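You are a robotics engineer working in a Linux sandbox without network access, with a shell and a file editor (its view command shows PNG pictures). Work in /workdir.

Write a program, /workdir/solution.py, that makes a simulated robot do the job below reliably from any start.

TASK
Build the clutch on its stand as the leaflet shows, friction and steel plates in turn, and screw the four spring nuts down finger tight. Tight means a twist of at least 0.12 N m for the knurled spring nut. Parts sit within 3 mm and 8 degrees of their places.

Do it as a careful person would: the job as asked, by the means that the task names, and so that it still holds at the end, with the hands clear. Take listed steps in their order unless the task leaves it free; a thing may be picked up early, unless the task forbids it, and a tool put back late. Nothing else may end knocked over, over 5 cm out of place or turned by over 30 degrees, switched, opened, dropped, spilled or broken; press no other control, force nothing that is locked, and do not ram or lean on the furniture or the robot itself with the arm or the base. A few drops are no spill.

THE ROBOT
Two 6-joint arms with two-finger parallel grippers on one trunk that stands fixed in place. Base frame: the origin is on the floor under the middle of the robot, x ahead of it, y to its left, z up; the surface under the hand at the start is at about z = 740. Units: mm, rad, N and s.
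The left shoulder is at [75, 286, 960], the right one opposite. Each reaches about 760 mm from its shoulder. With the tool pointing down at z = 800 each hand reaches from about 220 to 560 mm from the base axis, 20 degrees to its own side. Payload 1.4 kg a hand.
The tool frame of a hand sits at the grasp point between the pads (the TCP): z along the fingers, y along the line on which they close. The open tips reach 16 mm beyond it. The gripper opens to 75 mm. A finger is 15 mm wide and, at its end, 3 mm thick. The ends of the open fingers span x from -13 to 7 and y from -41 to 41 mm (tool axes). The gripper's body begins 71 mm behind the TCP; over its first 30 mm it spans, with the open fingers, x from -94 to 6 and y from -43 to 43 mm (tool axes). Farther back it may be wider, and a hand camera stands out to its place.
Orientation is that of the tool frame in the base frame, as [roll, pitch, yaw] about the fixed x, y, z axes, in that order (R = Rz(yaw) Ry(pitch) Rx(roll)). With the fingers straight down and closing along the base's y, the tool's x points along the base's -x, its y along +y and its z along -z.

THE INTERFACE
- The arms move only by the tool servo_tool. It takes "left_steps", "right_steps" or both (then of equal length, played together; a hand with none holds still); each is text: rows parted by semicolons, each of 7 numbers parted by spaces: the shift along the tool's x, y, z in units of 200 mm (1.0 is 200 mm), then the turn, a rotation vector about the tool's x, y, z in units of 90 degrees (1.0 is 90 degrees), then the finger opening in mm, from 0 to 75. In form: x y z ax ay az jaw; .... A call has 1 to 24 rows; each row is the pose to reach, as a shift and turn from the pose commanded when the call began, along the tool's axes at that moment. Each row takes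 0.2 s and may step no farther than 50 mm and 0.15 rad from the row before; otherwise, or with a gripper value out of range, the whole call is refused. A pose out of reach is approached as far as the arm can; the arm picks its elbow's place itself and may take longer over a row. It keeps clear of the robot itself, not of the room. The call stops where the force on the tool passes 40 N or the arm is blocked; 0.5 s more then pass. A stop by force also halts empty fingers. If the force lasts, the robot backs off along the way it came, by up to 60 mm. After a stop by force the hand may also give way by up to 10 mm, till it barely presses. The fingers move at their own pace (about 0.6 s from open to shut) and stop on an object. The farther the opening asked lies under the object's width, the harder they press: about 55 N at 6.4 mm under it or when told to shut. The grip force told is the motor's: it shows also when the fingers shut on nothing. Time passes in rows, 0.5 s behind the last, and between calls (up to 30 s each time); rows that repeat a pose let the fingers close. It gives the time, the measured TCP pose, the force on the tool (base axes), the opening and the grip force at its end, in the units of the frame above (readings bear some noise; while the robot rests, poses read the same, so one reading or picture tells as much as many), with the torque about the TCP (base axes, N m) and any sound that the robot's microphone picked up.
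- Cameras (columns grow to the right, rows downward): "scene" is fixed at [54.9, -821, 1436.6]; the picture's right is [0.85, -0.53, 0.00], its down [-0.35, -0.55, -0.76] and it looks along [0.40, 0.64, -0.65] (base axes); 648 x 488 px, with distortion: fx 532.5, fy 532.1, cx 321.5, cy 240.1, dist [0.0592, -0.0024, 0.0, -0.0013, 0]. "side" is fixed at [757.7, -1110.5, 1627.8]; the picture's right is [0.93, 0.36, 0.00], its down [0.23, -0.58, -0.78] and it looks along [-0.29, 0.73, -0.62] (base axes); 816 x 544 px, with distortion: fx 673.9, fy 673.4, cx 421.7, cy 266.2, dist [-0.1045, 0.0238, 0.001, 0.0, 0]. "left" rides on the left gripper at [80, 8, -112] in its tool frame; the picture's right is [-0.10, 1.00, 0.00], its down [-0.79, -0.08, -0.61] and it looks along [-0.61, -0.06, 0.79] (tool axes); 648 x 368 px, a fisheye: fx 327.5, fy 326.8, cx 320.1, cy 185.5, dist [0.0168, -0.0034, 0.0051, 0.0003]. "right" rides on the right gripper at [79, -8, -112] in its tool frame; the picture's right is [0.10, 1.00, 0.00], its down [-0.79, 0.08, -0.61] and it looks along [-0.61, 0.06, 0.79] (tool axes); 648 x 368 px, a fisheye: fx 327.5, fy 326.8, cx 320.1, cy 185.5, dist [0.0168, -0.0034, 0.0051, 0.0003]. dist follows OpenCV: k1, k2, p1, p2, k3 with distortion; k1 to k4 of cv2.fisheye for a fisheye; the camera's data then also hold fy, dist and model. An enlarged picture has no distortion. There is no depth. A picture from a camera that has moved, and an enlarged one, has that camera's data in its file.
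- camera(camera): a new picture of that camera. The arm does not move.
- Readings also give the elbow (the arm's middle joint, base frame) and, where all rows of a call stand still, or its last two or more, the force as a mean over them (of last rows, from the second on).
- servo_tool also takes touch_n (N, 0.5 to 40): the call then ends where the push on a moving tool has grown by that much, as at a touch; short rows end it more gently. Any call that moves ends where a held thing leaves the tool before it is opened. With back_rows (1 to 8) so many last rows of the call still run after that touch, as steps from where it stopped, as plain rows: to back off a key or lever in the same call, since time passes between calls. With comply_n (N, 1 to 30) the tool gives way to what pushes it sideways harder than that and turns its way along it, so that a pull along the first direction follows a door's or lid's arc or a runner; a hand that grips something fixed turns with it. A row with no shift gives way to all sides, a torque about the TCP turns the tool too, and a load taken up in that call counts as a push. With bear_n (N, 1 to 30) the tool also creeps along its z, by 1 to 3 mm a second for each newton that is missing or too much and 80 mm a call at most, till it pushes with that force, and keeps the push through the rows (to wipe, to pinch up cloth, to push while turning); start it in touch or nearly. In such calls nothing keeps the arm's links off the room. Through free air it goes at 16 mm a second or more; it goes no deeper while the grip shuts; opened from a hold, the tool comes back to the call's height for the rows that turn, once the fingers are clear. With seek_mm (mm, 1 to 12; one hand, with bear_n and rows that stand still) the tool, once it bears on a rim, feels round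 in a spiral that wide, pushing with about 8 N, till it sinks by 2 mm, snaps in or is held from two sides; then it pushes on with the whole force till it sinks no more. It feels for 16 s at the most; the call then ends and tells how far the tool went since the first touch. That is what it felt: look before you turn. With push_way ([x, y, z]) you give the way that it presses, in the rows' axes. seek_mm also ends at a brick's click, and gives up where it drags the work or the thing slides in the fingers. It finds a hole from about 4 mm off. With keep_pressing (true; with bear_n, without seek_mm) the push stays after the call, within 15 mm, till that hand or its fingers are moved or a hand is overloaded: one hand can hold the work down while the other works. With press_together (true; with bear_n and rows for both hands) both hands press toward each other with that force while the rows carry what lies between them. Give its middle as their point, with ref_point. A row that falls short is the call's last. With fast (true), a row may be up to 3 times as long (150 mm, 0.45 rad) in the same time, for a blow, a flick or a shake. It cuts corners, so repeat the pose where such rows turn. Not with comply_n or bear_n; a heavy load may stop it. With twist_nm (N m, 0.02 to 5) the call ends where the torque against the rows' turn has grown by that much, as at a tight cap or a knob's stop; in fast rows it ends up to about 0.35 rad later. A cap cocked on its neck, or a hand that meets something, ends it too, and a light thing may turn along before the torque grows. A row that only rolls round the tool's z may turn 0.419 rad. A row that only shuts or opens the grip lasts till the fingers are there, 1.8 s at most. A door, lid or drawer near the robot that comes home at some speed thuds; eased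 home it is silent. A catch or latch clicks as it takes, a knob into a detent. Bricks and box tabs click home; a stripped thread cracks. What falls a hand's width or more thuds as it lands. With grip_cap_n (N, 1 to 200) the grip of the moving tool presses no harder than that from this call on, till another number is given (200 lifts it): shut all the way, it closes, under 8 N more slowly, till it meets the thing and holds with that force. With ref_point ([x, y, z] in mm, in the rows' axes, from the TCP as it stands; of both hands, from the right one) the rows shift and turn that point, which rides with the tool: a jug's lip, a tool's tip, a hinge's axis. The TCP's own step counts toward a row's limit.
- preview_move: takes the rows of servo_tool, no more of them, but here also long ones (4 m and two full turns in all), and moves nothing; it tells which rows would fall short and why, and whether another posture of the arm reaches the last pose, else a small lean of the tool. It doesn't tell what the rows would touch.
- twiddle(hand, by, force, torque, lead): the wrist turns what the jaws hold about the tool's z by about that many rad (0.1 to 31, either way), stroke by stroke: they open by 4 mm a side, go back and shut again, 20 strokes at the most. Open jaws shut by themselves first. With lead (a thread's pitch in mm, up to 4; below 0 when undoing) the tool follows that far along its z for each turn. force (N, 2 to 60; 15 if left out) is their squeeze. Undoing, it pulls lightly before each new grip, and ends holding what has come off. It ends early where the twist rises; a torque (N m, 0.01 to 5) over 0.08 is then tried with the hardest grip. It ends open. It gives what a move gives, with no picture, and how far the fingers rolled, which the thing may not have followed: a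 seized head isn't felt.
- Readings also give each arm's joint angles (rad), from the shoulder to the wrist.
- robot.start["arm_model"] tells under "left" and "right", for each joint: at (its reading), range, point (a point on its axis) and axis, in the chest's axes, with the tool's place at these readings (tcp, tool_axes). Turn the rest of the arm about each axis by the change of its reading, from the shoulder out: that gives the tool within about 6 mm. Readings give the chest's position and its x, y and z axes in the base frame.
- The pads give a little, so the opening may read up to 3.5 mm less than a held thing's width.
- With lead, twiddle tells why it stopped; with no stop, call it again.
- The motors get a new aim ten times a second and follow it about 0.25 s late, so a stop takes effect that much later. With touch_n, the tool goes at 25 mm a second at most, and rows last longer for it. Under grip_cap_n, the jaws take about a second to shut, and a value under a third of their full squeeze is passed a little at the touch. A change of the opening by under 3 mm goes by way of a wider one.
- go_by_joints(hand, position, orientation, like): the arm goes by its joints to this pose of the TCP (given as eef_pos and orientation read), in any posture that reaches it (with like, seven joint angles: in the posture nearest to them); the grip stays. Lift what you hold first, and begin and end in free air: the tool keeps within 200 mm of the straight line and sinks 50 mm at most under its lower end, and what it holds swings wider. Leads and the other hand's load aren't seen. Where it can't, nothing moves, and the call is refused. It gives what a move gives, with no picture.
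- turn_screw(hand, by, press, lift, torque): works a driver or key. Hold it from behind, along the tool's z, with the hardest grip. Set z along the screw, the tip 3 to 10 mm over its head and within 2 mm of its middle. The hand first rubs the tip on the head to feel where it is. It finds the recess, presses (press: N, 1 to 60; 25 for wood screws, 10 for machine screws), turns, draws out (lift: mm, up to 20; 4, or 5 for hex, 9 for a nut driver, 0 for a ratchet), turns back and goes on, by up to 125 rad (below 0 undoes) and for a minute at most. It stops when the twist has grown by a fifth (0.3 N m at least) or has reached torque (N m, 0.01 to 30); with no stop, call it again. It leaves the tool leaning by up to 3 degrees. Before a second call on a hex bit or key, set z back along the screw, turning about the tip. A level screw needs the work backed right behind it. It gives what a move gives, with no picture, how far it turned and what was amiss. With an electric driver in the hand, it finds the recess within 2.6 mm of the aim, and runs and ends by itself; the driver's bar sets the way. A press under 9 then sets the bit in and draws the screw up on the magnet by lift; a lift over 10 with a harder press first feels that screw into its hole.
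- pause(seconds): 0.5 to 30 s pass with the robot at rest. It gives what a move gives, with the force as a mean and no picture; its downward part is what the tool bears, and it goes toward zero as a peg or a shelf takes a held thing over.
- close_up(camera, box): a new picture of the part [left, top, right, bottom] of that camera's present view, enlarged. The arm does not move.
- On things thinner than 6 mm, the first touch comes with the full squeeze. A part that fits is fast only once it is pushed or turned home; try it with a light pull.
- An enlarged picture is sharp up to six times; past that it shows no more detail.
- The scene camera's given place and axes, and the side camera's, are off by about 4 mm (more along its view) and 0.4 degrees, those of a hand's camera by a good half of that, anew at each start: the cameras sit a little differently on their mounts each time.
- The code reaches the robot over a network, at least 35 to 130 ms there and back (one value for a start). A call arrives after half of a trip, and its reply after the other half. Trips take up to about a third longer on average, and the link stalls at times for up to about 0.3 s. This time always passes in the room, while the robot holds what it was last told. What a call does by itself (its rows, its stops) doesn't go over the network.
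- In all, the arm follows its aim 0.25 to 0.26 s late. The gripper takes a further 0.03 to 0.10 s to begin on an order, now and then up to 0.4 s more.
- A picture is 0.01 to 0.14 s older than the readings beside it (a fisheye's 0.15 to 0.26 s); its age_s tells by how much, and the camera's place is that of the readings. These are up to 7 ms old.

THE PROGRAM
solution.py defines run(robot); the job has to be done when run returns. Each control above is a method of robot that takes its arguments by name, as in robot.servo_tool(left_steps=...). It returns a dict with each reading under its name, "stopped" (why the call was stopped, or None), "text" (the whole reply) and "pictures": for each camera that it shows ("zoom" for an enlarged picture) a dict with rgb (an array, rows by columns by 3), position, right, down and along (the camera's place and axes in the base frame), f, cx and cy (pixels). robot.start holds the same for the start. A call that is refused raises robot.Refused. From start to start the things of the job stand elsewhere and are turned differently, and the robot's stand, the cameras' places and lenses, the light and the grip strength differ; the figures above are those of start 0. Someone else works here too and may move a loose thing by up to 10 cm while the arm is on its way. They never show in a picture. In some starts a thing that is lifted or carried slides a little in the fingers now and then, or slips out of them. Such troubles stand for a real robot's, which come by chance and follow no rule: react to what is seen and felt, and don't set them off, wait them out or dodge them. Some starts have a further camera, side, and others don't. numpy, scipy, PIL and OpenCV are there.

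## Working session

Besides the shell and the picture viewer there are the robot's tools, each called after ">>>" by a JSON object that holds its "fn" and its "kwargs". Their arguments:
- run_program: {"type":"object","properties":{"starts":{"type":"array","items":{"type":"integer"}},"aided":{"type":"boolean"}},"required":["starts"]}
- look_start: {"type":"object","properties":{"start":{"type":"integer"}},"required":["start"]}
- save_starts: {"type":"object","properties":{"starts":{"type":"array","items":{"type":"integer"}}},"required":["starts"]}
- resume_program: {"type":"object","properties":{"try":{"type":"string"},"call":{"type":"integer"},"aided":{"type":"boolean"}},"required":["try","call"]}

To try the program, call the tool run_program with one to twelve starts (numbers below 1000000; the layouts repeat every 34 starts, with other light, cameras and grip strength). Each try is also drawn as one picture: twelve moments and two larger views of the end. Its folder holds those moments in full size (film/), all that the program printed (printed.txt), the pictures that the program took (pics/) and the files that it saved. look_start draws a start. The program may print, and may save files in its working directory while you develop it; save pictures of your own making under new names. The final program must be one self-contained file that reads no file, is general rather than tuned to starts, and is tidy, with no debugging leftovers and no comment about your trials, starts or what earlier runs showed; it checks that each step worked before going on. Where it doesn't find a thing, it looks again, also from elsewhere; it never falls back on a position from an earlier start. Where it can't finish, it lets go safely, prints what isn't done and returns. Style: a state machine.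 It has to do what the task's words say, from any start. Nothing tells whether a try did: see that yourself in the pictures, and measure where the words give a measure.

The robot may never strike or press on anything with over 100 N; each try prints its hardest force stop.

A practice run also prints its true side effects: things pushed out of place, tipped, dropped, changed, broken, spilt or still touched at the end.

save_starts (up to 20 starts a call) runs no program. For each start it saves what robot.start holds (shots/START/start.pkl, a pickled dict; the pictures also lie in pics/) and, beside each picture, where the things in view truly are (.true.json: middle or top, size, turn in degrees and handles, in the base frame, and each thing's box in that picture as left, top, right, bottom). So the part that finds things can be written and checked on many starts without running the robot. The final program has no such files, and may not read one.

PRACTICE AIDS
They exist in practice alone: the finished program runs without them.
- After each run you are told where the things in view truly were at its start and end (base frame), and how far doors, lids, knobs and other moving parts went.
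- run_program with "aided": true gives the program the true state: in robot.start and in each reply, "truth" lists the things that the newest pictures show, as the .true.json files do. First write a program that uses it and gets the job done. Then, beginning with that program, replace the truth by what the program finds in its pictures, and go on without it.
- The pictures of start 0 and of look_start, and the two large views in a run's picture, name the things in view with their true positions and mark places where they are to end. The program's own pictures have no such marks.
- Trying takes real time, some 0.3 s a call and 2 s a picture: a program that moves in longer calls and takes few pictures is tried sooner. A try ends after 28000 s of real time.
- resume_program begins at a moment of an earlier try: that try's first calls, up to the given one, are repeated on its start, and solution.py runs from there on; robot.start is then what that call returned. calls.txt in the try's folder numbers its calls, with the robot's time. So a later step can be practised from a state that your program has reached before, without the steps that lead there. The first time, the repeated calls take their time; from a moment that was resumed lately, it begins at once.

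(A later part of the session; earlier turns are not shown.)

>>> {"fn": "run_program", "kwargs": {"starts": [0,1,2,5,7,13,20,29], "aided": true}}

```text
start 0: the program ran to its end; ended at 565 s after 356 calls; force stops 0; side effects: none; picture: runs/036_start0/film.png
truly, at the start (base frame, mm): bronze bush middle [540.0, -20.0, 759.0], turned -179.0 degrees; clutch basket middle [357.0, 105.0, 764.0], turned -90.0 degrees; thrust washer middle [313.0, 2.0, 758.0], turned -90.0 degrees; clutch hub middle [295.0, -331.0, 776.0], turned 158.0 degrees; friction plate middle [513.0, 105.0, 758.0], turned -90.0 degrees; steel plate middle [513.0, -470.0, 758.0], turned -90.0 degrees; friction plate middle [513.0, 250.0, 758.0], turned -90.0 degrees; steel plate middle [357.0, -470.0, 758.0], turned -90.0 degrees; friction plate middle [357.0, 250.0, 758.0], turned -90.0 degrees; pressure plate middle [542.0, -334.0, 759.0], turned 31.0 degrees; release bearing middle [247.0, -58.0, 744.0], turned 67.0 degrees; clutch spring middle [240.0, 56.0, 750.0], turned -15.0 degrees; clutch spring middle [434.0, -346.0, 760.0], turned -107.0 degrees; clutch spring middle [416.0, -311.0, 760.0], turned -122.0 degrees; clutch spring middle [437.0, -245.0, 760.0], turned 157.0 degrees; lifter pin middle [418.0, -388.0, 760.0], turned 16.0 degrees
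truly, at the end (base frame, mm): bronze bush middle [500.0, -110.0, 785.0], turned 166.0 degrees; clutch basket middle [501.0, -110.0, 790.0], turned -105.0 degrees; thrust washer middle [500.0, -110.0, 795.0], turned -86.0 degrees; clutch hub middle [500.0, -110.0, 812.0], turned -178.0 degrees; friction plate middle [501.0, -110.0, 790.0], turned -59.0 degrees; steel plate middle [513.0, -470.0, 758.0], turned -90.0 degrees; friction plate middle [513.0, 250.0, 758.0], turned -90.0 degrees; steel plate middle [500.0, -110.0, 804.0], turned 15.0 degrees; friction plate middle [357.0, 250.0, 758.0], turned -90.0 degrees; pressure plate middle [542.0, -334.0, 759.0], turned 31.0 degrees; release bearing middle [247.0, -58.0, 744.0], turned 67.0 degrees; clutch spring middle [240.0, 56.0, 750.0], turned -15.0 degrees; clutch spring middle [434.0, -346.0, 760.0], turned -107.0 degrees; clutch spring middle [416.0, -311.0, 760.0], turned -122.0 degrees; clutch spring middle [437.0, -245.0, 760.0], turned 157.0 degrees; lifter pin middle [418.0, -388.0, 760.0], turned 16.0 degrees
Not fitted: steel plate, friction plate, steel plate, friction plate, pressure plate, release bearing, spring, spring, spring, spring, spring nut, spring nut, spring nut, spring nut, lifter pin.
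END built 5 calls 356 t 565 wall 742 cpu 70

start 1: the program ran to its end; ended at 739 s after 434 calls; force stops 1, the hardest at 40 N; side effects: none; picture: runs/036_start1/film.png
truly, at the start (base frame, mm): bronze bush middle [554.0, 44.0, 759.0], turned 83.0 degrees; clutch basket middle [457.0, 155.0, 764.0], turned -90.0 degrees; thrust washer middle [413.0, 52.0, 758.0], turned -90.0 degrees; clutch hub middle [457.0, -275.0, 776.0], turned -90.0 degrees; friction plate middle [613.0, 155.0, 758.0], turned -90.0 degrees; steel plate middle [613.0, -420.0, 758.0], turned -90.0 degrees; friction plate middle [613.0, 300.0, 758.0], turned -90.0 degrees; steel plate middle [457.0, -420.0, 758.0], turned -90.0 degrees; friction plate middle [457.0, 300.0, 758.0], turned -90.0 degrees; pressure plate middle [636.0, -263.0, 759.0], turned -108.0 degrees; release bearing middle [645.0, -156.0, 754.0], turned -35.0 degrees; clutch spring middle [355.0, -68.0, 750.0], turned -109.0 degrees; clutch spring middle [378.0, -239.0, 760.0], turned 59.0 degrees; clutch spring middle [338.0, -133.0, 750.0], turned 119.0 degrees; clutch spring middle [501.0, -89.0, 760.0], turned -80.0 degrees; lifter pin middle [512.0, -125.0, 760.0], turned 57.0 degrees
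truly, at the end (base frame, mm): bronze bush middle [592.0, -62.0, 785.0], turned 60.0 degrees; clutch basket middle [592.0, -61.0, 790.0], turned -134.0 degrees; thrust washer middle [592.0, -62.0, 795.0], turned -76.0 degrees; clutch hub middle [592.0, -62.0, 812.0], turned 2.0 degrees; friction plate middle [600.0, 153.0, 758.0], turned -89.0 degrees; steel plate middle [612.0, -422.0, 758.0], turned -89.0 degrees; friction plate middle [598.0, 298.0, 758.0], turned -89.0 degrees; steel plate middle [593.0, -62.0, 804.0], turned 18.0 degrees; friction plate middle [592.0, -61.0, 790.0], turned 137.0 degrees; pressure plate middle [631.0, -264.0, 759.0], turned -107.0 degrees; release bearing middle [638.0, -157.0, 754.0], turned -34.0 degrees; clutch spring middle [355.0, -68.0, 750.0], turned -109.0 degrees; clutch spring middle [373.0, -245.0, 760.0], turned 60.0 degrees; clutch spring middle [338.0, -133.0, 750.0], turned 119.0 degrees; clutch spring middle [493.0, -93.0, 760.0], turned -79.0 degrees; lifter pin middle [505.0, -129.0, 760.0], turned 58.0 degrees
Not fitted: steel plate, friction plate, steel plate, friction plate, pressure plate, release bearing, spring, spring, spring, spring, spring nut, spring nut, spring nut, spring nut, lifter pin.
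END built 5 calls 434 t 739 wall 960 cpu 98

start 2: the program ran to its end; ended at 479 s after 287 calls; force stops 0; side effects: none; picture: runs/036_start2/film.png
truly, at the start (base frame, mm): bronze bush middle [363.0, -153.0, 759.0], turned 131.0 degrees; clutch basket middle [357.0, 155.0, 764.0], turned -90.0 degrees; thrust washer middle [313.0, 52.0, 758.0], turned -90.0 degrees; clutch hub middle [326.0, -247.0, 776.0], turned -178.0 degrees; friction plate middle [513.0, 155.0, 758.0], turned -90.0 degrees; steel plate middle [513.0, -420.0, 758.0], turned -90.0 degrees; friction plate middle [513.0, 300.0, 758.0], turned -90.0 degrees; steel plate middle [357.0, -420.0, 758.0], turned -90.0 degrees; friction plate middle [357.0, 300.0, 758.0], turned -90.0 degrees; pressure plate middle [532.0, -271.0, 759.0], turned -164.0 degrees; release bearing middle [252.0, -160.0, 744.0], turned 169.0 degrees; clutch spring middle [413.0, -52.0, 760.0], turned -32.0 degrees; clutch spring middle [367.0, -92.0, 760.0], turned 92.0 degrees; clutch spring middle [296.0, -110.0, 760.0], turned 22.0 degrees; clutch spring middle [604.0, -366.0, 750.0], turned -169.0 degrees; lifter pin middle [646.0, -78.0, 748.0], turned 93.0 degrees
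truly, at the end (base frame, mm): bronze bush middle [500.0, -59.0, 785.0], turned 145.0 degrees; clutch basket middle [500.0, -59.0, 790.0], turned -120.0 degrees; thrust washer middle [500.0, -60.0, 795.0], turned -115.0 degrees; clutch hub middle [500.0, -60.0, 812.0], turned -178.0 degrees; friction plate middle [513.0, 155.0, 758.0], turned -90.0 degrees; steel plate middle [500.0, -60.0, 804.0], turned 15.0 degrees; friction plate middle [513.0, 300.0, 758.0], turned -90.0 degrees; steel plate middle [357.0, -420.0, 758.0], turned -90.0 degrees; friction plate middle [501.0, -59.0, 790.0], turned -164.0 degrees; pressure plate middle [532.0, -271.0, 759.0], turned -164.0 degrees; release bearing middle [252.0, -160.0, 744.0], turned 169.0 degrees; clutch spring middle [413.0, -52.0, 760.0], turned -32.0 degrees; clutch spring middle [367.0, -92.0, 760.0], turned 92.0 degrees; clutch spring middle [296.0, -110.0, 760.0], turned 22.0 degrees; clutch spring middle [604.0, -366.0, 750.0], turned -169.0 degrees; lifter pin middle [398.0, -184.0, 760.0], turned 55.0 degrees
Not fitted: steel plate, friction plate, steel plate, friction plate, pressure plate, release bearing, spring, spring, spring, spring, spring nut, spring nut, spring nut, spring nut, lifter pin.
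END built 5 calls 287 t 479 wall 649 cpu 69

start 5: the program ran to its end; ended at 425 s after 262 calls; force stops 0; side effects: none; picture: runs/036_start5/film.png
truly, at the start (base frame, mm): bronze bush middle [387.0, -57.0, 759.0], turned 54.0 degrees; clutch basket middle [307.0, 55.0, 764.0], turned -90.0 degrees; thrust washer middle [263.0, -48.0, 758.0], turned -90.0 degrees; clutch hub middle [307.0, -375.0, 776.0], turned -90.0 degrees; friction plate middle [463.0, 55.0, 758.0], turned -90.0 degrees; steel plate middle [463.0, -520.0, 758.0], turned -90.0 degrees; friction plate middle [463.0, 200.0, 758.0], turned -90.0 degrees; steel plate middle [307.0, -520.0, 758.0], turned -90.0 degrees; friction plate middle [307.0, 200.0, 758.0], turned -90.0 degrees; pressure plate middle [466.0, -395.0, 759.0], turned 171.0 degrees; release bearing middle [222.0, -427.0, 752.0], turned 118.0 degrees; clutch spring middle [210.0, 57.0, 750.0], turned -101.0 degrees; clutch spring middle [206.0, -336.0, 747.0], turned 91.0 degrees; clutch spring middle [531.0, -75.0, 760.0], turned 51.0 degrees; clutch spring middle [489.0, -252.0, 760.0], turned 117.0 degrees; lifter pin middle [404.0, -287.0, 760.0], turned -121.0 degrees
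truly, at the end (base frame, mm): bronze bush middle [450.0, -160.0, 785.0], turned 50.0 degrees; clutch basket middle [451.0, -160.0, 790.0], turned -90.0 degrees; thrust washer middle [450.0, -160.0, 795.0], turned -77.0 degrees; clutch hub middle [450.0, -160.0, 812.0], turned 2.0 degrees; friction plate middle [451.0, -160.0, 790.0], turned -179.0 degrees; steel plate middle [463.0, -520.0, 758.0], turned -90.0 degrees; friction plate middle [463.0, 200.0, 758.0], turned -90.0 degrees; steel plate middle [449.0, -161.0, 804.0], turned 16.0 degrees; friction plate middle [307.0, 200.0, 758.0], turned -90.0 degrees; pressure plate middle [466.0, -395.0, 759.0], turned 171.0 degrees; release bearing middle [221.0, -427.0, 752.0], turned 118.0 degrees; clutch spring middle [210.0, 57.0, 750.0], turned -101.0 degrees; clutch spring middle [206.0, -336.0, 747.0], turned 91.0 degrees; clutch spring middle [531.0, -75.0, 760.0], turned 51.0 degrees; clutch spring middle [489.0, -252.0, 760.0], turned 117.0 degrees; lifter pin middle [404.0, -287.0, 760.0], turned -121.0 degrees
Not fitted: steel plate, friction plate, steel plate, friction plate, pressure plate, release bearing, spring, spring, spring, spring, spring nut, spring nut, spring nut, spring nut, lifter pin.
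END built 5 calls 262 t 425 wall 579 cpu 62

start 7: the program ran to its end; ended at 455 s after 259 calls; force stops 0; side effects: none; picture: runs/036_start7/film.png
truly, at the start (base frame, mm): bronze bush middle [352.0, 23.0, 749.0], turned 13.0 degrees; clutch basket middle [457.0, 55.0, 764.0], turned -90.0 degrees; thrust washer middle [413.0, -48.0, 758.0], turned -90.0 degrees; clutch hub middle [457.0, -375.0, 776.0], turned -90.0 degrees; friction plate middle [613.0, 55.0, 758.0], turned -90.0 degrees; steel plate middle [613.0, -520.0, 758.0], turned -90.0 degrees; friction plate middle [613.0, 200.0, 758.0], turned -90.0 degrees; steel plate middle [457.0, -520.0, 758.0], turned -90.0 degrees; friction plate middle [457.0, 200.0, 758.0], turned -90.0 degrees; pressure plate middle [613.0, -375.0, 759.0], turned -90.0 degrees; release bearing middle [517.0, -294.0, 754.0], turned 17.0 degrees; clutch spring middle [641.0, -52.0, 760.0], turned -85.0 degrees; clutch spring middle [353.0, -75.0, 747.0], turned -91.0 degrees; clutch spring middle [339.0, -59.0, 750.0], turned -54.0 degrees; clutch spring middle [359.0, -226.0, 750.0], turned -142.0 degrees; lifter pin middle [686.0, -340.0, 760.0], turned -110.0 degrees
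truly, at the end (base frame, mm): bronze bush middle [600.0, -160.0, 785.0], turned -16.0 degrees; clutch basket middle [600.0, -159.0, 790.0], turned -120.0 degrees; thrust washer middle [600.0, -160.0, 795.0], turned -102.0 degrees; clutch hub middle [600.0, -160.0, 812.0], turned 3.0 degrees; friction plate middle [613.0, 55.0, 758.0], turned -90.0 degrees; steel plate middle [613.0, -520.0, 758.0], turned -90.0 degrees; friction plate middle [613.0, 200.0, 758.0], turned -90.0 degrees; steel plate middle [600.0, -160.0, 804.0], turned 18.0 degrees; friction plate middle [600.0, -159.0, 790.0], turned -74.0 degrees; pressure plate middle [613.0, -375.0, 759.0], turned -90.0 degrees; release bearing middle [517.0, -294.0, 754.0], turned 17.0 degrees; clutch spring middle [641.0, -52.0, 760.0], turned -85.0 degrees; clutch spring middle [353.0, -75.0, 747.0], turned -91.0 degrees; clutch spring middle [339.0, -59.0, 750.0], turned -54.0 degrees; clutch spring middle [359.0, -226.0, 750.0], turned -142.0 degrees; lifter pin middle [686.0, -340.0, 760.0], turned -110.0 degrees
Not fitted: steel plate, friction plate, steel plate, friction plate, pressure plate, release bearing, spring, spring, spring, spring, spring nut, spring nut, spring nut, spring nut, lifter pin.
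END built 5 calls 259 t 455 wall 631 cpu 70

start 13: the program ran to its end; ended at 567 s after 349 calls; force stops 0; side effects: none; picture: runs/036_start13/film.png
truly, at the start (base frame, mm): bronze bush middle [251.0, 219.0, 752.0], turned -93.0 degrees; clutch basket middle [357.0, 155.0, 764.0], turned -90.0 degrees; thrust washer middle [313.0, 52.0, 758.0], turned -90.0 degrees; clutch hub middle [357.0, -275.0, 776.0], turned -90.0 degrees; friction plate middle [513.0, 155.0, 758.0], turned -90.0 degrees; steel plate middle [513.0, -420.0, 758.0], turned -90.0 degrees; friction plate middle [513.0, 300.0, 758.0], turned -90.0 degrees; steel plate middle [357.0, -420.0, 758.0], turned -90.0 degrees; friction plate middle [357.0, 300.0, 758.0], turned -90.0 degrees; pressure plate middle [525.0, -278.0, 759.0], turned 37.0 degrees; release bearing middle [542.0, -172.0, 754.0], turned 84.0 degrees; clutch spring middle [324.0, -126.0, 760.0], turned -43.0 degrees; clutch spring middle [263.0, -66.0, 750.0], turned -133.0 degrees; clutch spring middle [418.0, -201.0, 760.0], turned 75.0 degrees; clutch spring middle [444.0, 63.0, 760.0], turned -131.0 degrees; lifter pin middle [357.0, -26.0, 760.0], turned 147.0 degrees
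truly, at the end (base frame, mm): bronze bush middle [501.0, -60.0, 785.0], turned 124.0 degrees; clutch basket middle [500.0, -60.0, 790.0], turned -105.0 degrees; thrust washer middle [500.0, -60.0, 795.0], turned -91.0 degrees; clutch hub middle [500.0, -60.0, 812.0], turned -88.0 degrees; friction plate middle [500.0, -60.0, 790.0], turned -14.0 degrees; steel plate middle [513.0, -420.0, 758.0], turned -90.0 degrees; friction plate middle [513.0, 300.0, 758.0], turned -90.0 degrees; steel plate middle [499.0, -60.0, 804.0], turned 15.0 degrees; friction plate middle [357.0, 300.0, 758.0], turned -90.0 degrees; pressure plate middle [525.0, -278.0, 759.0], turned 37.0 degrees; release bearing middle [542.0, -172.0, 754.0], turned 84.0 degrees; clutch spring middle [324.0, -126.0, 760.0], turned -43.0 degrees; clutch spring middle [263.0, -66.0, 750.0], turned -133.0 degrees; clutch spring middle [418.0, -201.0, 760.0], turned 75.0 degrees; clutch spring middle [444.0, 63.0, 760.0], turned -131.0 degrees; lifter pin middle [357.0, -26.0, 760.0], turned 147.0 degrees
Not fitted: steel plate, friction plate, steel plate, friction plate, pressure plate, release bearing, spring, spring, spring, spring, spring nut, spring nut, spring nut, spring nut, lifter pin.
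END built 5 calls 349 t 567 wall 761 cpu 88

start 20: the program ran to its end; ended at 1054 s after 618 calls; force stops 0; side effects: none; picture: runs/036_start20/film.png
truly, at the start (base frame, mm): bronze bush middle [355.0, -343.0, 752.0], turned -92.0 degrees; clutch basket middle [457.0, -45.0, 764.0], turned -90.0 degrees; thrust washer middle [413.0, -148.0, 758.0], turned -90.0 degrees; clutch hub middle [392.0, -479.0, 776.0], turned 38.0 degrees; friction plate middle [613.0, -45.0, 758.0], turned -90.0 degrees; steel plate middle [613.0, -620.0, 758.0], turned -90.0 degrees; friction plate middle [613.0, 100.0, 758.0], turned -90.0 degrees; steel plate middle [457.0, -620.0, 758.0], turned -90.0 degrees; friction plate middle [457.0, 100.0, 758.0], turned -90.0 degrees; pressure plate middle [594.0, -443.0, 759.0], turned -58.0 degrees; release bearing middle [424.0, -710.0, 750.0], turned -156.0 degrees; clutch spring middle [432.0, -224.0, 760.0], turned -67.0 degrees; clutch spring middle [578.0, -347.0, 760.0], turned -124.0 degrees; clutch spring middle [365.0, -11.0, 750.0], turned 74.0 degrees; clutch spring middle [387.0, -250.0, 760.0], turned -61.0 degrees; lifter pin middle [458.0, -144.0, 760.0], turned 9.0 degrees
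truly, at the end (base frame, mm): bronze bush middle [600.0, -260.0, 785.0], turned -149.0 degrees; clutch basket middle [600.0, -259.0, 790.0], turned -119.0 degrees; thrust washer middle [601.0, -260.0, 795.0], turned -115.0 degrees; clutch hub middle [600.0, -260.0, 812.0], turned 90.0 degrees; friction plate middle [613.0, -45.0, 758.0], turned -90.0 degrees; steel plate middle [600.0, -259.0, 804.0], turned 9.0 degrees; friction plate middle [613.0, 100.0, 758.0], turned -90.0 degrees; steel plate middle [599.0, -260.0, 803.0], turned 26.0 degrees; friction plate middle [600.0, -259.0, 790.0], turned -73.0 degrees; pressure plate middle [626.0, -399.0, 759.0], turned -55.0 degrees; release bearing middle [424.0, -710.0, 749.0], turned -156.0 degrees; clutch spring middle [432.0, -224.0, 760.0], turned -67.0 degrees; clutch spring middle [578.0, -347.0, 760.0], turned -124.0 degrees; clutch spring middle [365.0, -11.0, 750.0], turned 74.0 degrees; clutch spring middle [387.0, -250.0, 760.0], turned -61.0 degrees; lifter pin middle [458.0, -144.0, 760.0], turned 9.0 degrees
Not fitted: steel plate, friction plate, steel plate, friction plate, pressure plate, release bearing, spring, spring, spring, spring, spring nut, spring nut, spring nut, spring nut, lifter pin.
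END built 5 calls 618 t 1054 wall 1477 cpu 125

start 29: the program ran to its end; ended at 640 s after 420 calls; force stops 0; side effects: none; picture: runs/036_start29/film.png
truly, at the start (base frame, mm): bronze bush middle [329.0, -88.0, 759.0], turned 90.0 degrees; clutch basket middle [407.0, 155.0, 764.0], turned -90.0 degrees; thrust washer middle [363.0, 52.0, 758.0], turned -90.0 degrees; clutch hub middle [407.0, -275.0, 776.0], turned -90.0 degrees; friction plate middle [563.0, 155.0, 758.0], turned -90.0 degrees; steel plate middle [563.0, -420.0, 758.0], turned -90.0 degrees; friction plate middle [563.0, 300.0, 758.0], turned -90.0 degrees; steel plate middle [407.0, -420.0, 758.0], turned -90.0 degrees; friction plate middle [407.0, 300.0, 758.0], turned -90.0 degrees; pressure plate middle [585.0, -209.0, 759.0], turned 22.0 degrees; release bearing middle [319.0, -398.0, 751.0], turned 95.0 degrees; clutch spring middle [298.0, 197.0, 750.0], turned -82.0 degrees; clutch spring middle [302.0, -257.0, 750.0], turned -169.0 degrees; clutch spring middle [301.0, -161.0, 747.0], turned 86.0 degrees; clutch spring middle [509.0, 76.0, 760.0], turned 52.0 degrees; lifter pin middle [298.0, -223.0, 750.0], turned -93.0 degrees
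truly, at the end (base frame, mm): bronze bush middle [550.0, -60.0, 785.0], turned 120.0 degrees; clutch basket middle [550.0, -61.0, 790.0], turned -90.0 degrees; thrust washer middle [550.0, -60.0, 795.0], turned -87.0 degrees; clutch hub middle [552.0, -62.0, 818.0], turned -91.0 degrees; friction plate middle [563.0, 155.0, 758.0], turned -90.0 degrees; steel plate middle [563.0, -420.0, 758.0], turned -90.0 degrees; friction plate middle [563.0, 300.0, 758.0], turned -90.0 degrees; steel plate middle [407.0, -420.0, 758.0], turned -90.0 degrees; friction plate middle [407.0, 300.0, 758.0], turned -90.0 degrees; pressure plate middle [585.0, -209.0, 759.0], turned 22.0 degrees; release bearing middle [319.0, -398.0, 751.0], turned 95.0 degrees; clutch spring middle [298.0, 197.0, 750.0], turned -82.0 degrees; clutch spring middle [302.0, -257.0, 750.0], turned -169.0 degrees; clutch spring middle [301.0, -161.0, 747.0], turned 86.0 degrees; clutch spring middle [509.0, 76.0, 760.0], turned 52.0 degrees; lifter pin middle [298.0, -223.0, 750.0], turned -93.0 degrees
Not fitted: hub, friction plate, steel plate, friction plate, steel plate, friction plate, pressure plate, release bearing, spring, spring, spring, spring, spring nut, spring nut, spring nut, spring nut, lifter pin.
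END built 3 calls 420 t 640 wall 912 cpu 159
```

```bash
cd /workdir; grep -n "STEEL_PLATE = " -A3 src_v1/b_shapes.py; grep -n "teeth" src_v1/b_shapes.py; grep -n "#5" -A12 runs/036_start5/log.txt | cut -c1-220 | head -60
```

```text
165:STEEL_PLATE = Kind(
166-    "steel plate", Shape([ring(39.4, 49.4, 0, 1.6)], around(12, block((0, 36.2, 39.7, 4.7), (1.6, 36.2, 39.7, 4.7)), 15)),
167-    30, (13.2, 0.8, 4.2), [ring(36.3, 49.5, 0, 2)])
168-PRESSURE_PLATE = Kind("pressure plate", pressure_plate_shape(), 90, (35, 13, 5),
119:    teeth = around(12, block((3.75, 33, 38.3, 3.75), (14.75, 33, 38.3, 3.75), (18.5, 33, 35, 0.3)))
122:                 teeth, lines=square, spacing=2.5)
145:[223] t349 w452 #5 CHOOSE 
146:[223] t349 w453 #5 LOOK right steel_plate[-144. -360.   -8.] t0 y15 m0.49 r27 yaw -90 tilt 15 w13 TRUE [-143. -360.   -9.] y-90 t0
147-   L225 look<advance m=0.37 n=336 [ 0.9 -3.3  2.6 -0.   0.1 -0.3] 
148-   L225 found steel_plate[-145. -359.   -8.] t0 y15 m0.36
149:[225] t355 w459 #5 CHOOSE 
150:[225] t355 w460 #5 PICK right steel_plate[-145. -359.   -8.] t0 y15 m0.36 r27 yaw -90 tilt 15 w13 TRUE [-143. -360.   -9.] y-90 t0
151-   L228 home_on_part<take m=0.33 n=652 [-1.2 -1.4  0.1 -1.  -0.2  0.5] 
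152-   L230 home_on_part<take m=0.34 n=552 [-0.9  0.7  0.9  0.1 -0.1 -0. ] 
153-   sink left -0.5 [0.1 0.4 1.1]
154-   L237 hold [-0.2 -0.4 -0.1  0.  -0.1  0.5] tilt 0.3 open 12.2 sq 52 TRUE [-145. -359.   35.] y-90 t0
155:[237] t374 w486 #5 FIT 
156-   L240 hold [-0.1  0.   0.  -0.3 -0.  -0. ] tilt 0.5 open 12.2 sq 52 TRUE [ 0. -1. 86.] y14 t1
157-   L241 see_site<fit m=0.32 n=1638 [ 0.8 -0.2  1.5 -0.  -0.2 -0. ] held [-0.7 -0.9 85.8] TRUE [ 0. -1. 86.] y14 t1
158-   mate basket [array([-0.1, -0.1, -0. ])] [array([ 0. , -0.2,  0. ])] TRUE [1.  0.  9.5] y-90 t0
159-   mate hub [array([ 0. ,  0.1, -0. ])] [array([-0., -0., 90.])] TRUE [ 0.  -1.  19.8] y0 t0
160-   L245 line_up<fit m=0.32 n=1158 [-0.3 -0.   0.1 -0.1 -0.1  0. ] held [-0.8 -0.4 45.3] TRUE [ 0. -1. 45.] y14 t0
161-   lined up [-0.  -0.  45.5] [-0.7 -0.4 -0.2 -0.1  0.2  0.2]
162-   let go at [-0.8 -0.4 45.3] tilt 0 [ 0.4  0.5 -0.3]
163:[247] t394 w520 #5 CHECK 
164-   L249 see_site<check m=0.23 n=2122 [ 1.  -1.3  1.   0.   0.1 -0. ] 
165-   mate basket [array([-0. , -0.1, -0.1])] [array([ 0. , -0.3, -0. ])] TRUE [1.  0.  9.5] y-90 t0
166-   L249 placed m=0.37 n=595 [-1.2 -0.6 11.6  2.1 -1.3  0.6] TRUE [-1. -1. 37.] y16 t2
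167-   L251 see_site<check m=0.22 n=2141 [-0.8 -0.5  1.4 -0.3  0.3  0. ] 
168-   mate basket [array([ 0.1, -0. ,  0.3])] [array([ 0.1, -0.3,  0.2])] TRUE [1.  0.  9.5] y-90 t0
169-   L251 placed m=0.35 n=575 [-1.1 -0.5 11.2  2.2 -1.6  0.9] TRUE [-1. -1. 37.] y16 t2
170-   L253 see_site<check m=0.25 n=2186 [ 1.2 -0.5  1.   0.4 -0.  -0. ] 
171-   mate basket [array([ 0. ,  0. , -0.3])] [array([ 0.1, -0.3, -0. ])] TRUE [1.  0.  9.5] y-90 t0
172-   L253 placed m=0.38 n=585 [-1.2 -0.6 11.8  2.  -1.2  0.4] TRUE [-1. -1. 37.] y16 t2
173-Check: the steel plate is not seated
174:[253] t404 w539 #5 RECOVER 
175:[253] t404 w539 #5 CHOOSE 
176-Choose: no steel plate is seen within reach
177:[253] t404 w540 #5 SURVEY 
178-   L255 glance<survey m=0.50 n=514 [-1.5  1.1 -1.5 -0.1  0.6 -0.3] 
179-   L255 found spring_nut[-242.   24.  -20.] t0 y-8 m0.73
180-   known steel_plate[-1. -1. 38.] t2 y120 m1.00; lifter_pin[ -45. -125.   -7.] t0 y-1 m0.73; spring_nut[-242.   24.  -20.] t0 y-8 m0.73; spring[-242.  216.  -15.] t0 y2 m0.71; spring_nut[-114.  -35.  -10.] t0 y2 m0.7
181:[255] t407 w546 #5 CHOOSE 
182-Choose: no steel plate is seen within reach
183:[255] t407 w547 #5 SURVEY 
184-   L257 glance<survey m=0.52 n=484 [-0.4  1.4 -1.1 -0.1  0.5 -0.2] 
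185-   L257 found 
186-   known steel_plate[-1. -1. 38.] t2 y120 m1.00; lifter_pin[ -45. -125.   -7.] t0 y-1 m0.73; spring_nut[-242.   24.  -20.] t0 y-8 m0.73; spring[-242.  216.  -15.] t0 y2 m0.71; spring_nut[-114.  -35.  -10.] t0 y2 m0.7
187:[257] t411 w554 #5 CHOOSE 
188-Choose: no steel plate is seen within reach
189:[257] t411 w555 #5 SURVEY 
190-   L259 glance<survey m=0.51 n=516 [-1.   1.3 -0.8 -0.2  0.6 -0.2] 
191-   L259 found spring_nut[-242.   24.  -20.] t0 y-8 m0.73
192-   known steel_plate[-1. -1. 38.] t2 y120 m1.00; lifter_pin[ -45. -125.   -7.] t0 y-1 m0.73; spring_nut[-242.   24.  -20.] t0 y-8 m0.73; spring[-242.  216.  -15.] t0 y2 m0.71; spring_nut[-114.  -35.  -10.] t0 y2 m0.7
193:[259] t415 w563 #5 CHOOSE 
194-Choose: no steel plate is seen within reach
195:[259] t415 w564 #5 SURVEY 
196-   L261 glance<survey m=0.52 n=494 [-0.9  1.2 -0.9 -0.1  0.6 -0.2] 
197-   L261 found spring_nut[-242.   24.  -20.] t0 y-7 m0.73
198-   known steel_plate[-1. -1. 38.] t2 y120 m1.00; spring_nut[-242.   24.  -20.] t0 y-7 m0.73; lifter_pin[ -45. -125.   -7.] t0 y-1 m0.73; spring[-242.  216.  -15.] t0 y2 m0.71; spring_nut[-114.  -35.  -10.] t0 y2 m0.7
199:[261] t419 w572 #5 CHOOSE 
200-Choose: no steel plate is seen within reach
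201:[261] t419 w574 #5 FINISH 
202-Not fitted: steel plate, friction plate, steel plate, friction plate, pressure plate, release bearing, spring, spring, spring, spring, spring nut, spring nut, spring nut, spring nut, lifter pin.
203-END built 5 calls 262 t 425 wall 579 cpu 62
```

```bash
cd /workdir; grep -n "steel" -B1 -A12 runs/02[2-5]_start0/printed.txt | grep -i "built\|miss\|steel" | cut -c1-220 | head -30
```

```text
runs/024_start0/printed.txt-14-  built m=0.42 n=241 [   0.7    0.5   22.2    0.3   -0.4 -166.2] [([496.0, -110.0, 790.0], -165.0, 0)]
runs/024_start0/printed.txt:15:5 steel plate right yaw -89 tilt 30 call 189
runs/024_start0/printed.txt-25-    miss [-0.7  1.4 -0.4  0.5  0.3  0.4] gap 6.3 [([497.0, -108.0, 812.0], 32.0, 1)]
runs/024_start0/printed.txt-27-    miss [-0.9  1.  -0.2  0.5 -0.2  0.3] gap 6.4 [([497.0, -108.0, 812.0], 31.0, 1)]
runs/024_start0/printed.txt-54-  built m=0.15 n=255 [   0.2    0.3   27.4   -0.1   -0.5 -166.6] [([496.0, -110.0, 790.0], -165.0, 0), ([498.0, -109.0, 807.0], -164.0, 1)]
runs/024_start0/printed.txt:55:7 steel plate right yaw -89 tilt 30 call 248
runs/024_start0/printed.txt-65-    miss [ 1.   2.   0.   0.1 -0.2  0.1] gap 7.2 [([499.0, -108.0, 814.0], 31.0, 1)]
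runs/024_start0/printed.txt-67-    miss [ 0.2  1.3 -0.2  0.4 -0.   0.1] gap 7.8 [([499.0, -108.0, 814.0], 31.0, 1)]
runs/025_start0/printed.txt:1:5 steel plate right yaw -74 tilt 30 call 189
runs/025_start0/printed.txt-53-  built m=0.39 n=191 [   1.1    0.6   26.5    0.3   -0.1 -165.5] [([496.0, -110.0, 790.0], -164.0, 0), ([496.0, -110.0, 795.0], -165.0, 0)]
runs/025_start0/printed.txt:54:7 steel plate right yaw -74 tilt 30 call 258
```

```bash
cd /workdir; ls; wc -l src/*.py exp/*.py; ls runs | tail -20
```

```text
base.py
build.py
exp
lib.py
mock.py
pics
runs
sheet.py
shots
solution.py
src
src_v1
start0
tr.py
v
   139 src/a_geometry.py
   208 src/b_shapes.py
   178 src/c_vision.py
   220 src/d_arm.py
   195 src/e_room.py
   225 src/f_finding.py
   293 src/g_plan.py
   144 src/h_rig.py
   229 src/i_hand.py
   321 src/j_job.py
    15 exp/L.py
    12 exp/a1.py
    34 exp/a2.py
    12 exp/a3.py
    10 exp/a4.py
    20 exp/a5.py
    17 exp/a6.py
    47 exp/a7.py
    27 exp/a8.py
    22 exp/a9.py
    12 exp/b1.py
    23 exp/b2.py
    27 exp/b3.py
    19 exp/b4.py
    15 exp/b5.py
    14 exp/b6.py
    30 exp/b7.py
    25 exp/b8.py
    11 exp/c1.py
    43 exp/c2.py
    18 exp/c3.py
    11 exp/c4.py
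    30 exp/c5.py
     9 exp/c6.py
    30 exp/c7.py
    11 exp/c8.py
     4 exp/c9.py
    77 exp/core0.py
    37 exp/dev.py
    89 exp/g1.py
    23 exp/g2.py
    28 exp/g3.py
    47 exp/h1.py
   138 exp/h2.py
    28 exp/h3.py
    49 exp/h4.py
    27 exp/k1.py
    15 exp/kd.py
    81 exp/log.py
    12 exp/m1.py
     8 exp/m2.py
    48 exp/mock2.py
    44 exp/p1.py
    13 exp/p2.py
    12 exp/q1.py
    27 exp/shapes0.py
    11 exp/t1.py
    12 exp/t2.py
     6 exp/v1.py
    16 exp/v10.py
     7 exp/v2.py
     7 exp/v3.py
    24 exp/v4.py
    15 exp/v5.py
    21 exp/v6.py
    18 exp/v7.py
    11 exp/v8.py
    15 exp/v9.py
    77 exp/vis0.py
     2 exp/x.py
  3745 total
031_start29
031_start3
031_start31
031_start4
031_start5
031_start8
032_start33
033_start2
034_start0
035_start0
035_start2
035_start8
036_start0
036_start1
036_start13
036_start2
036_start20
036_start29
036_start5
036_start7
```

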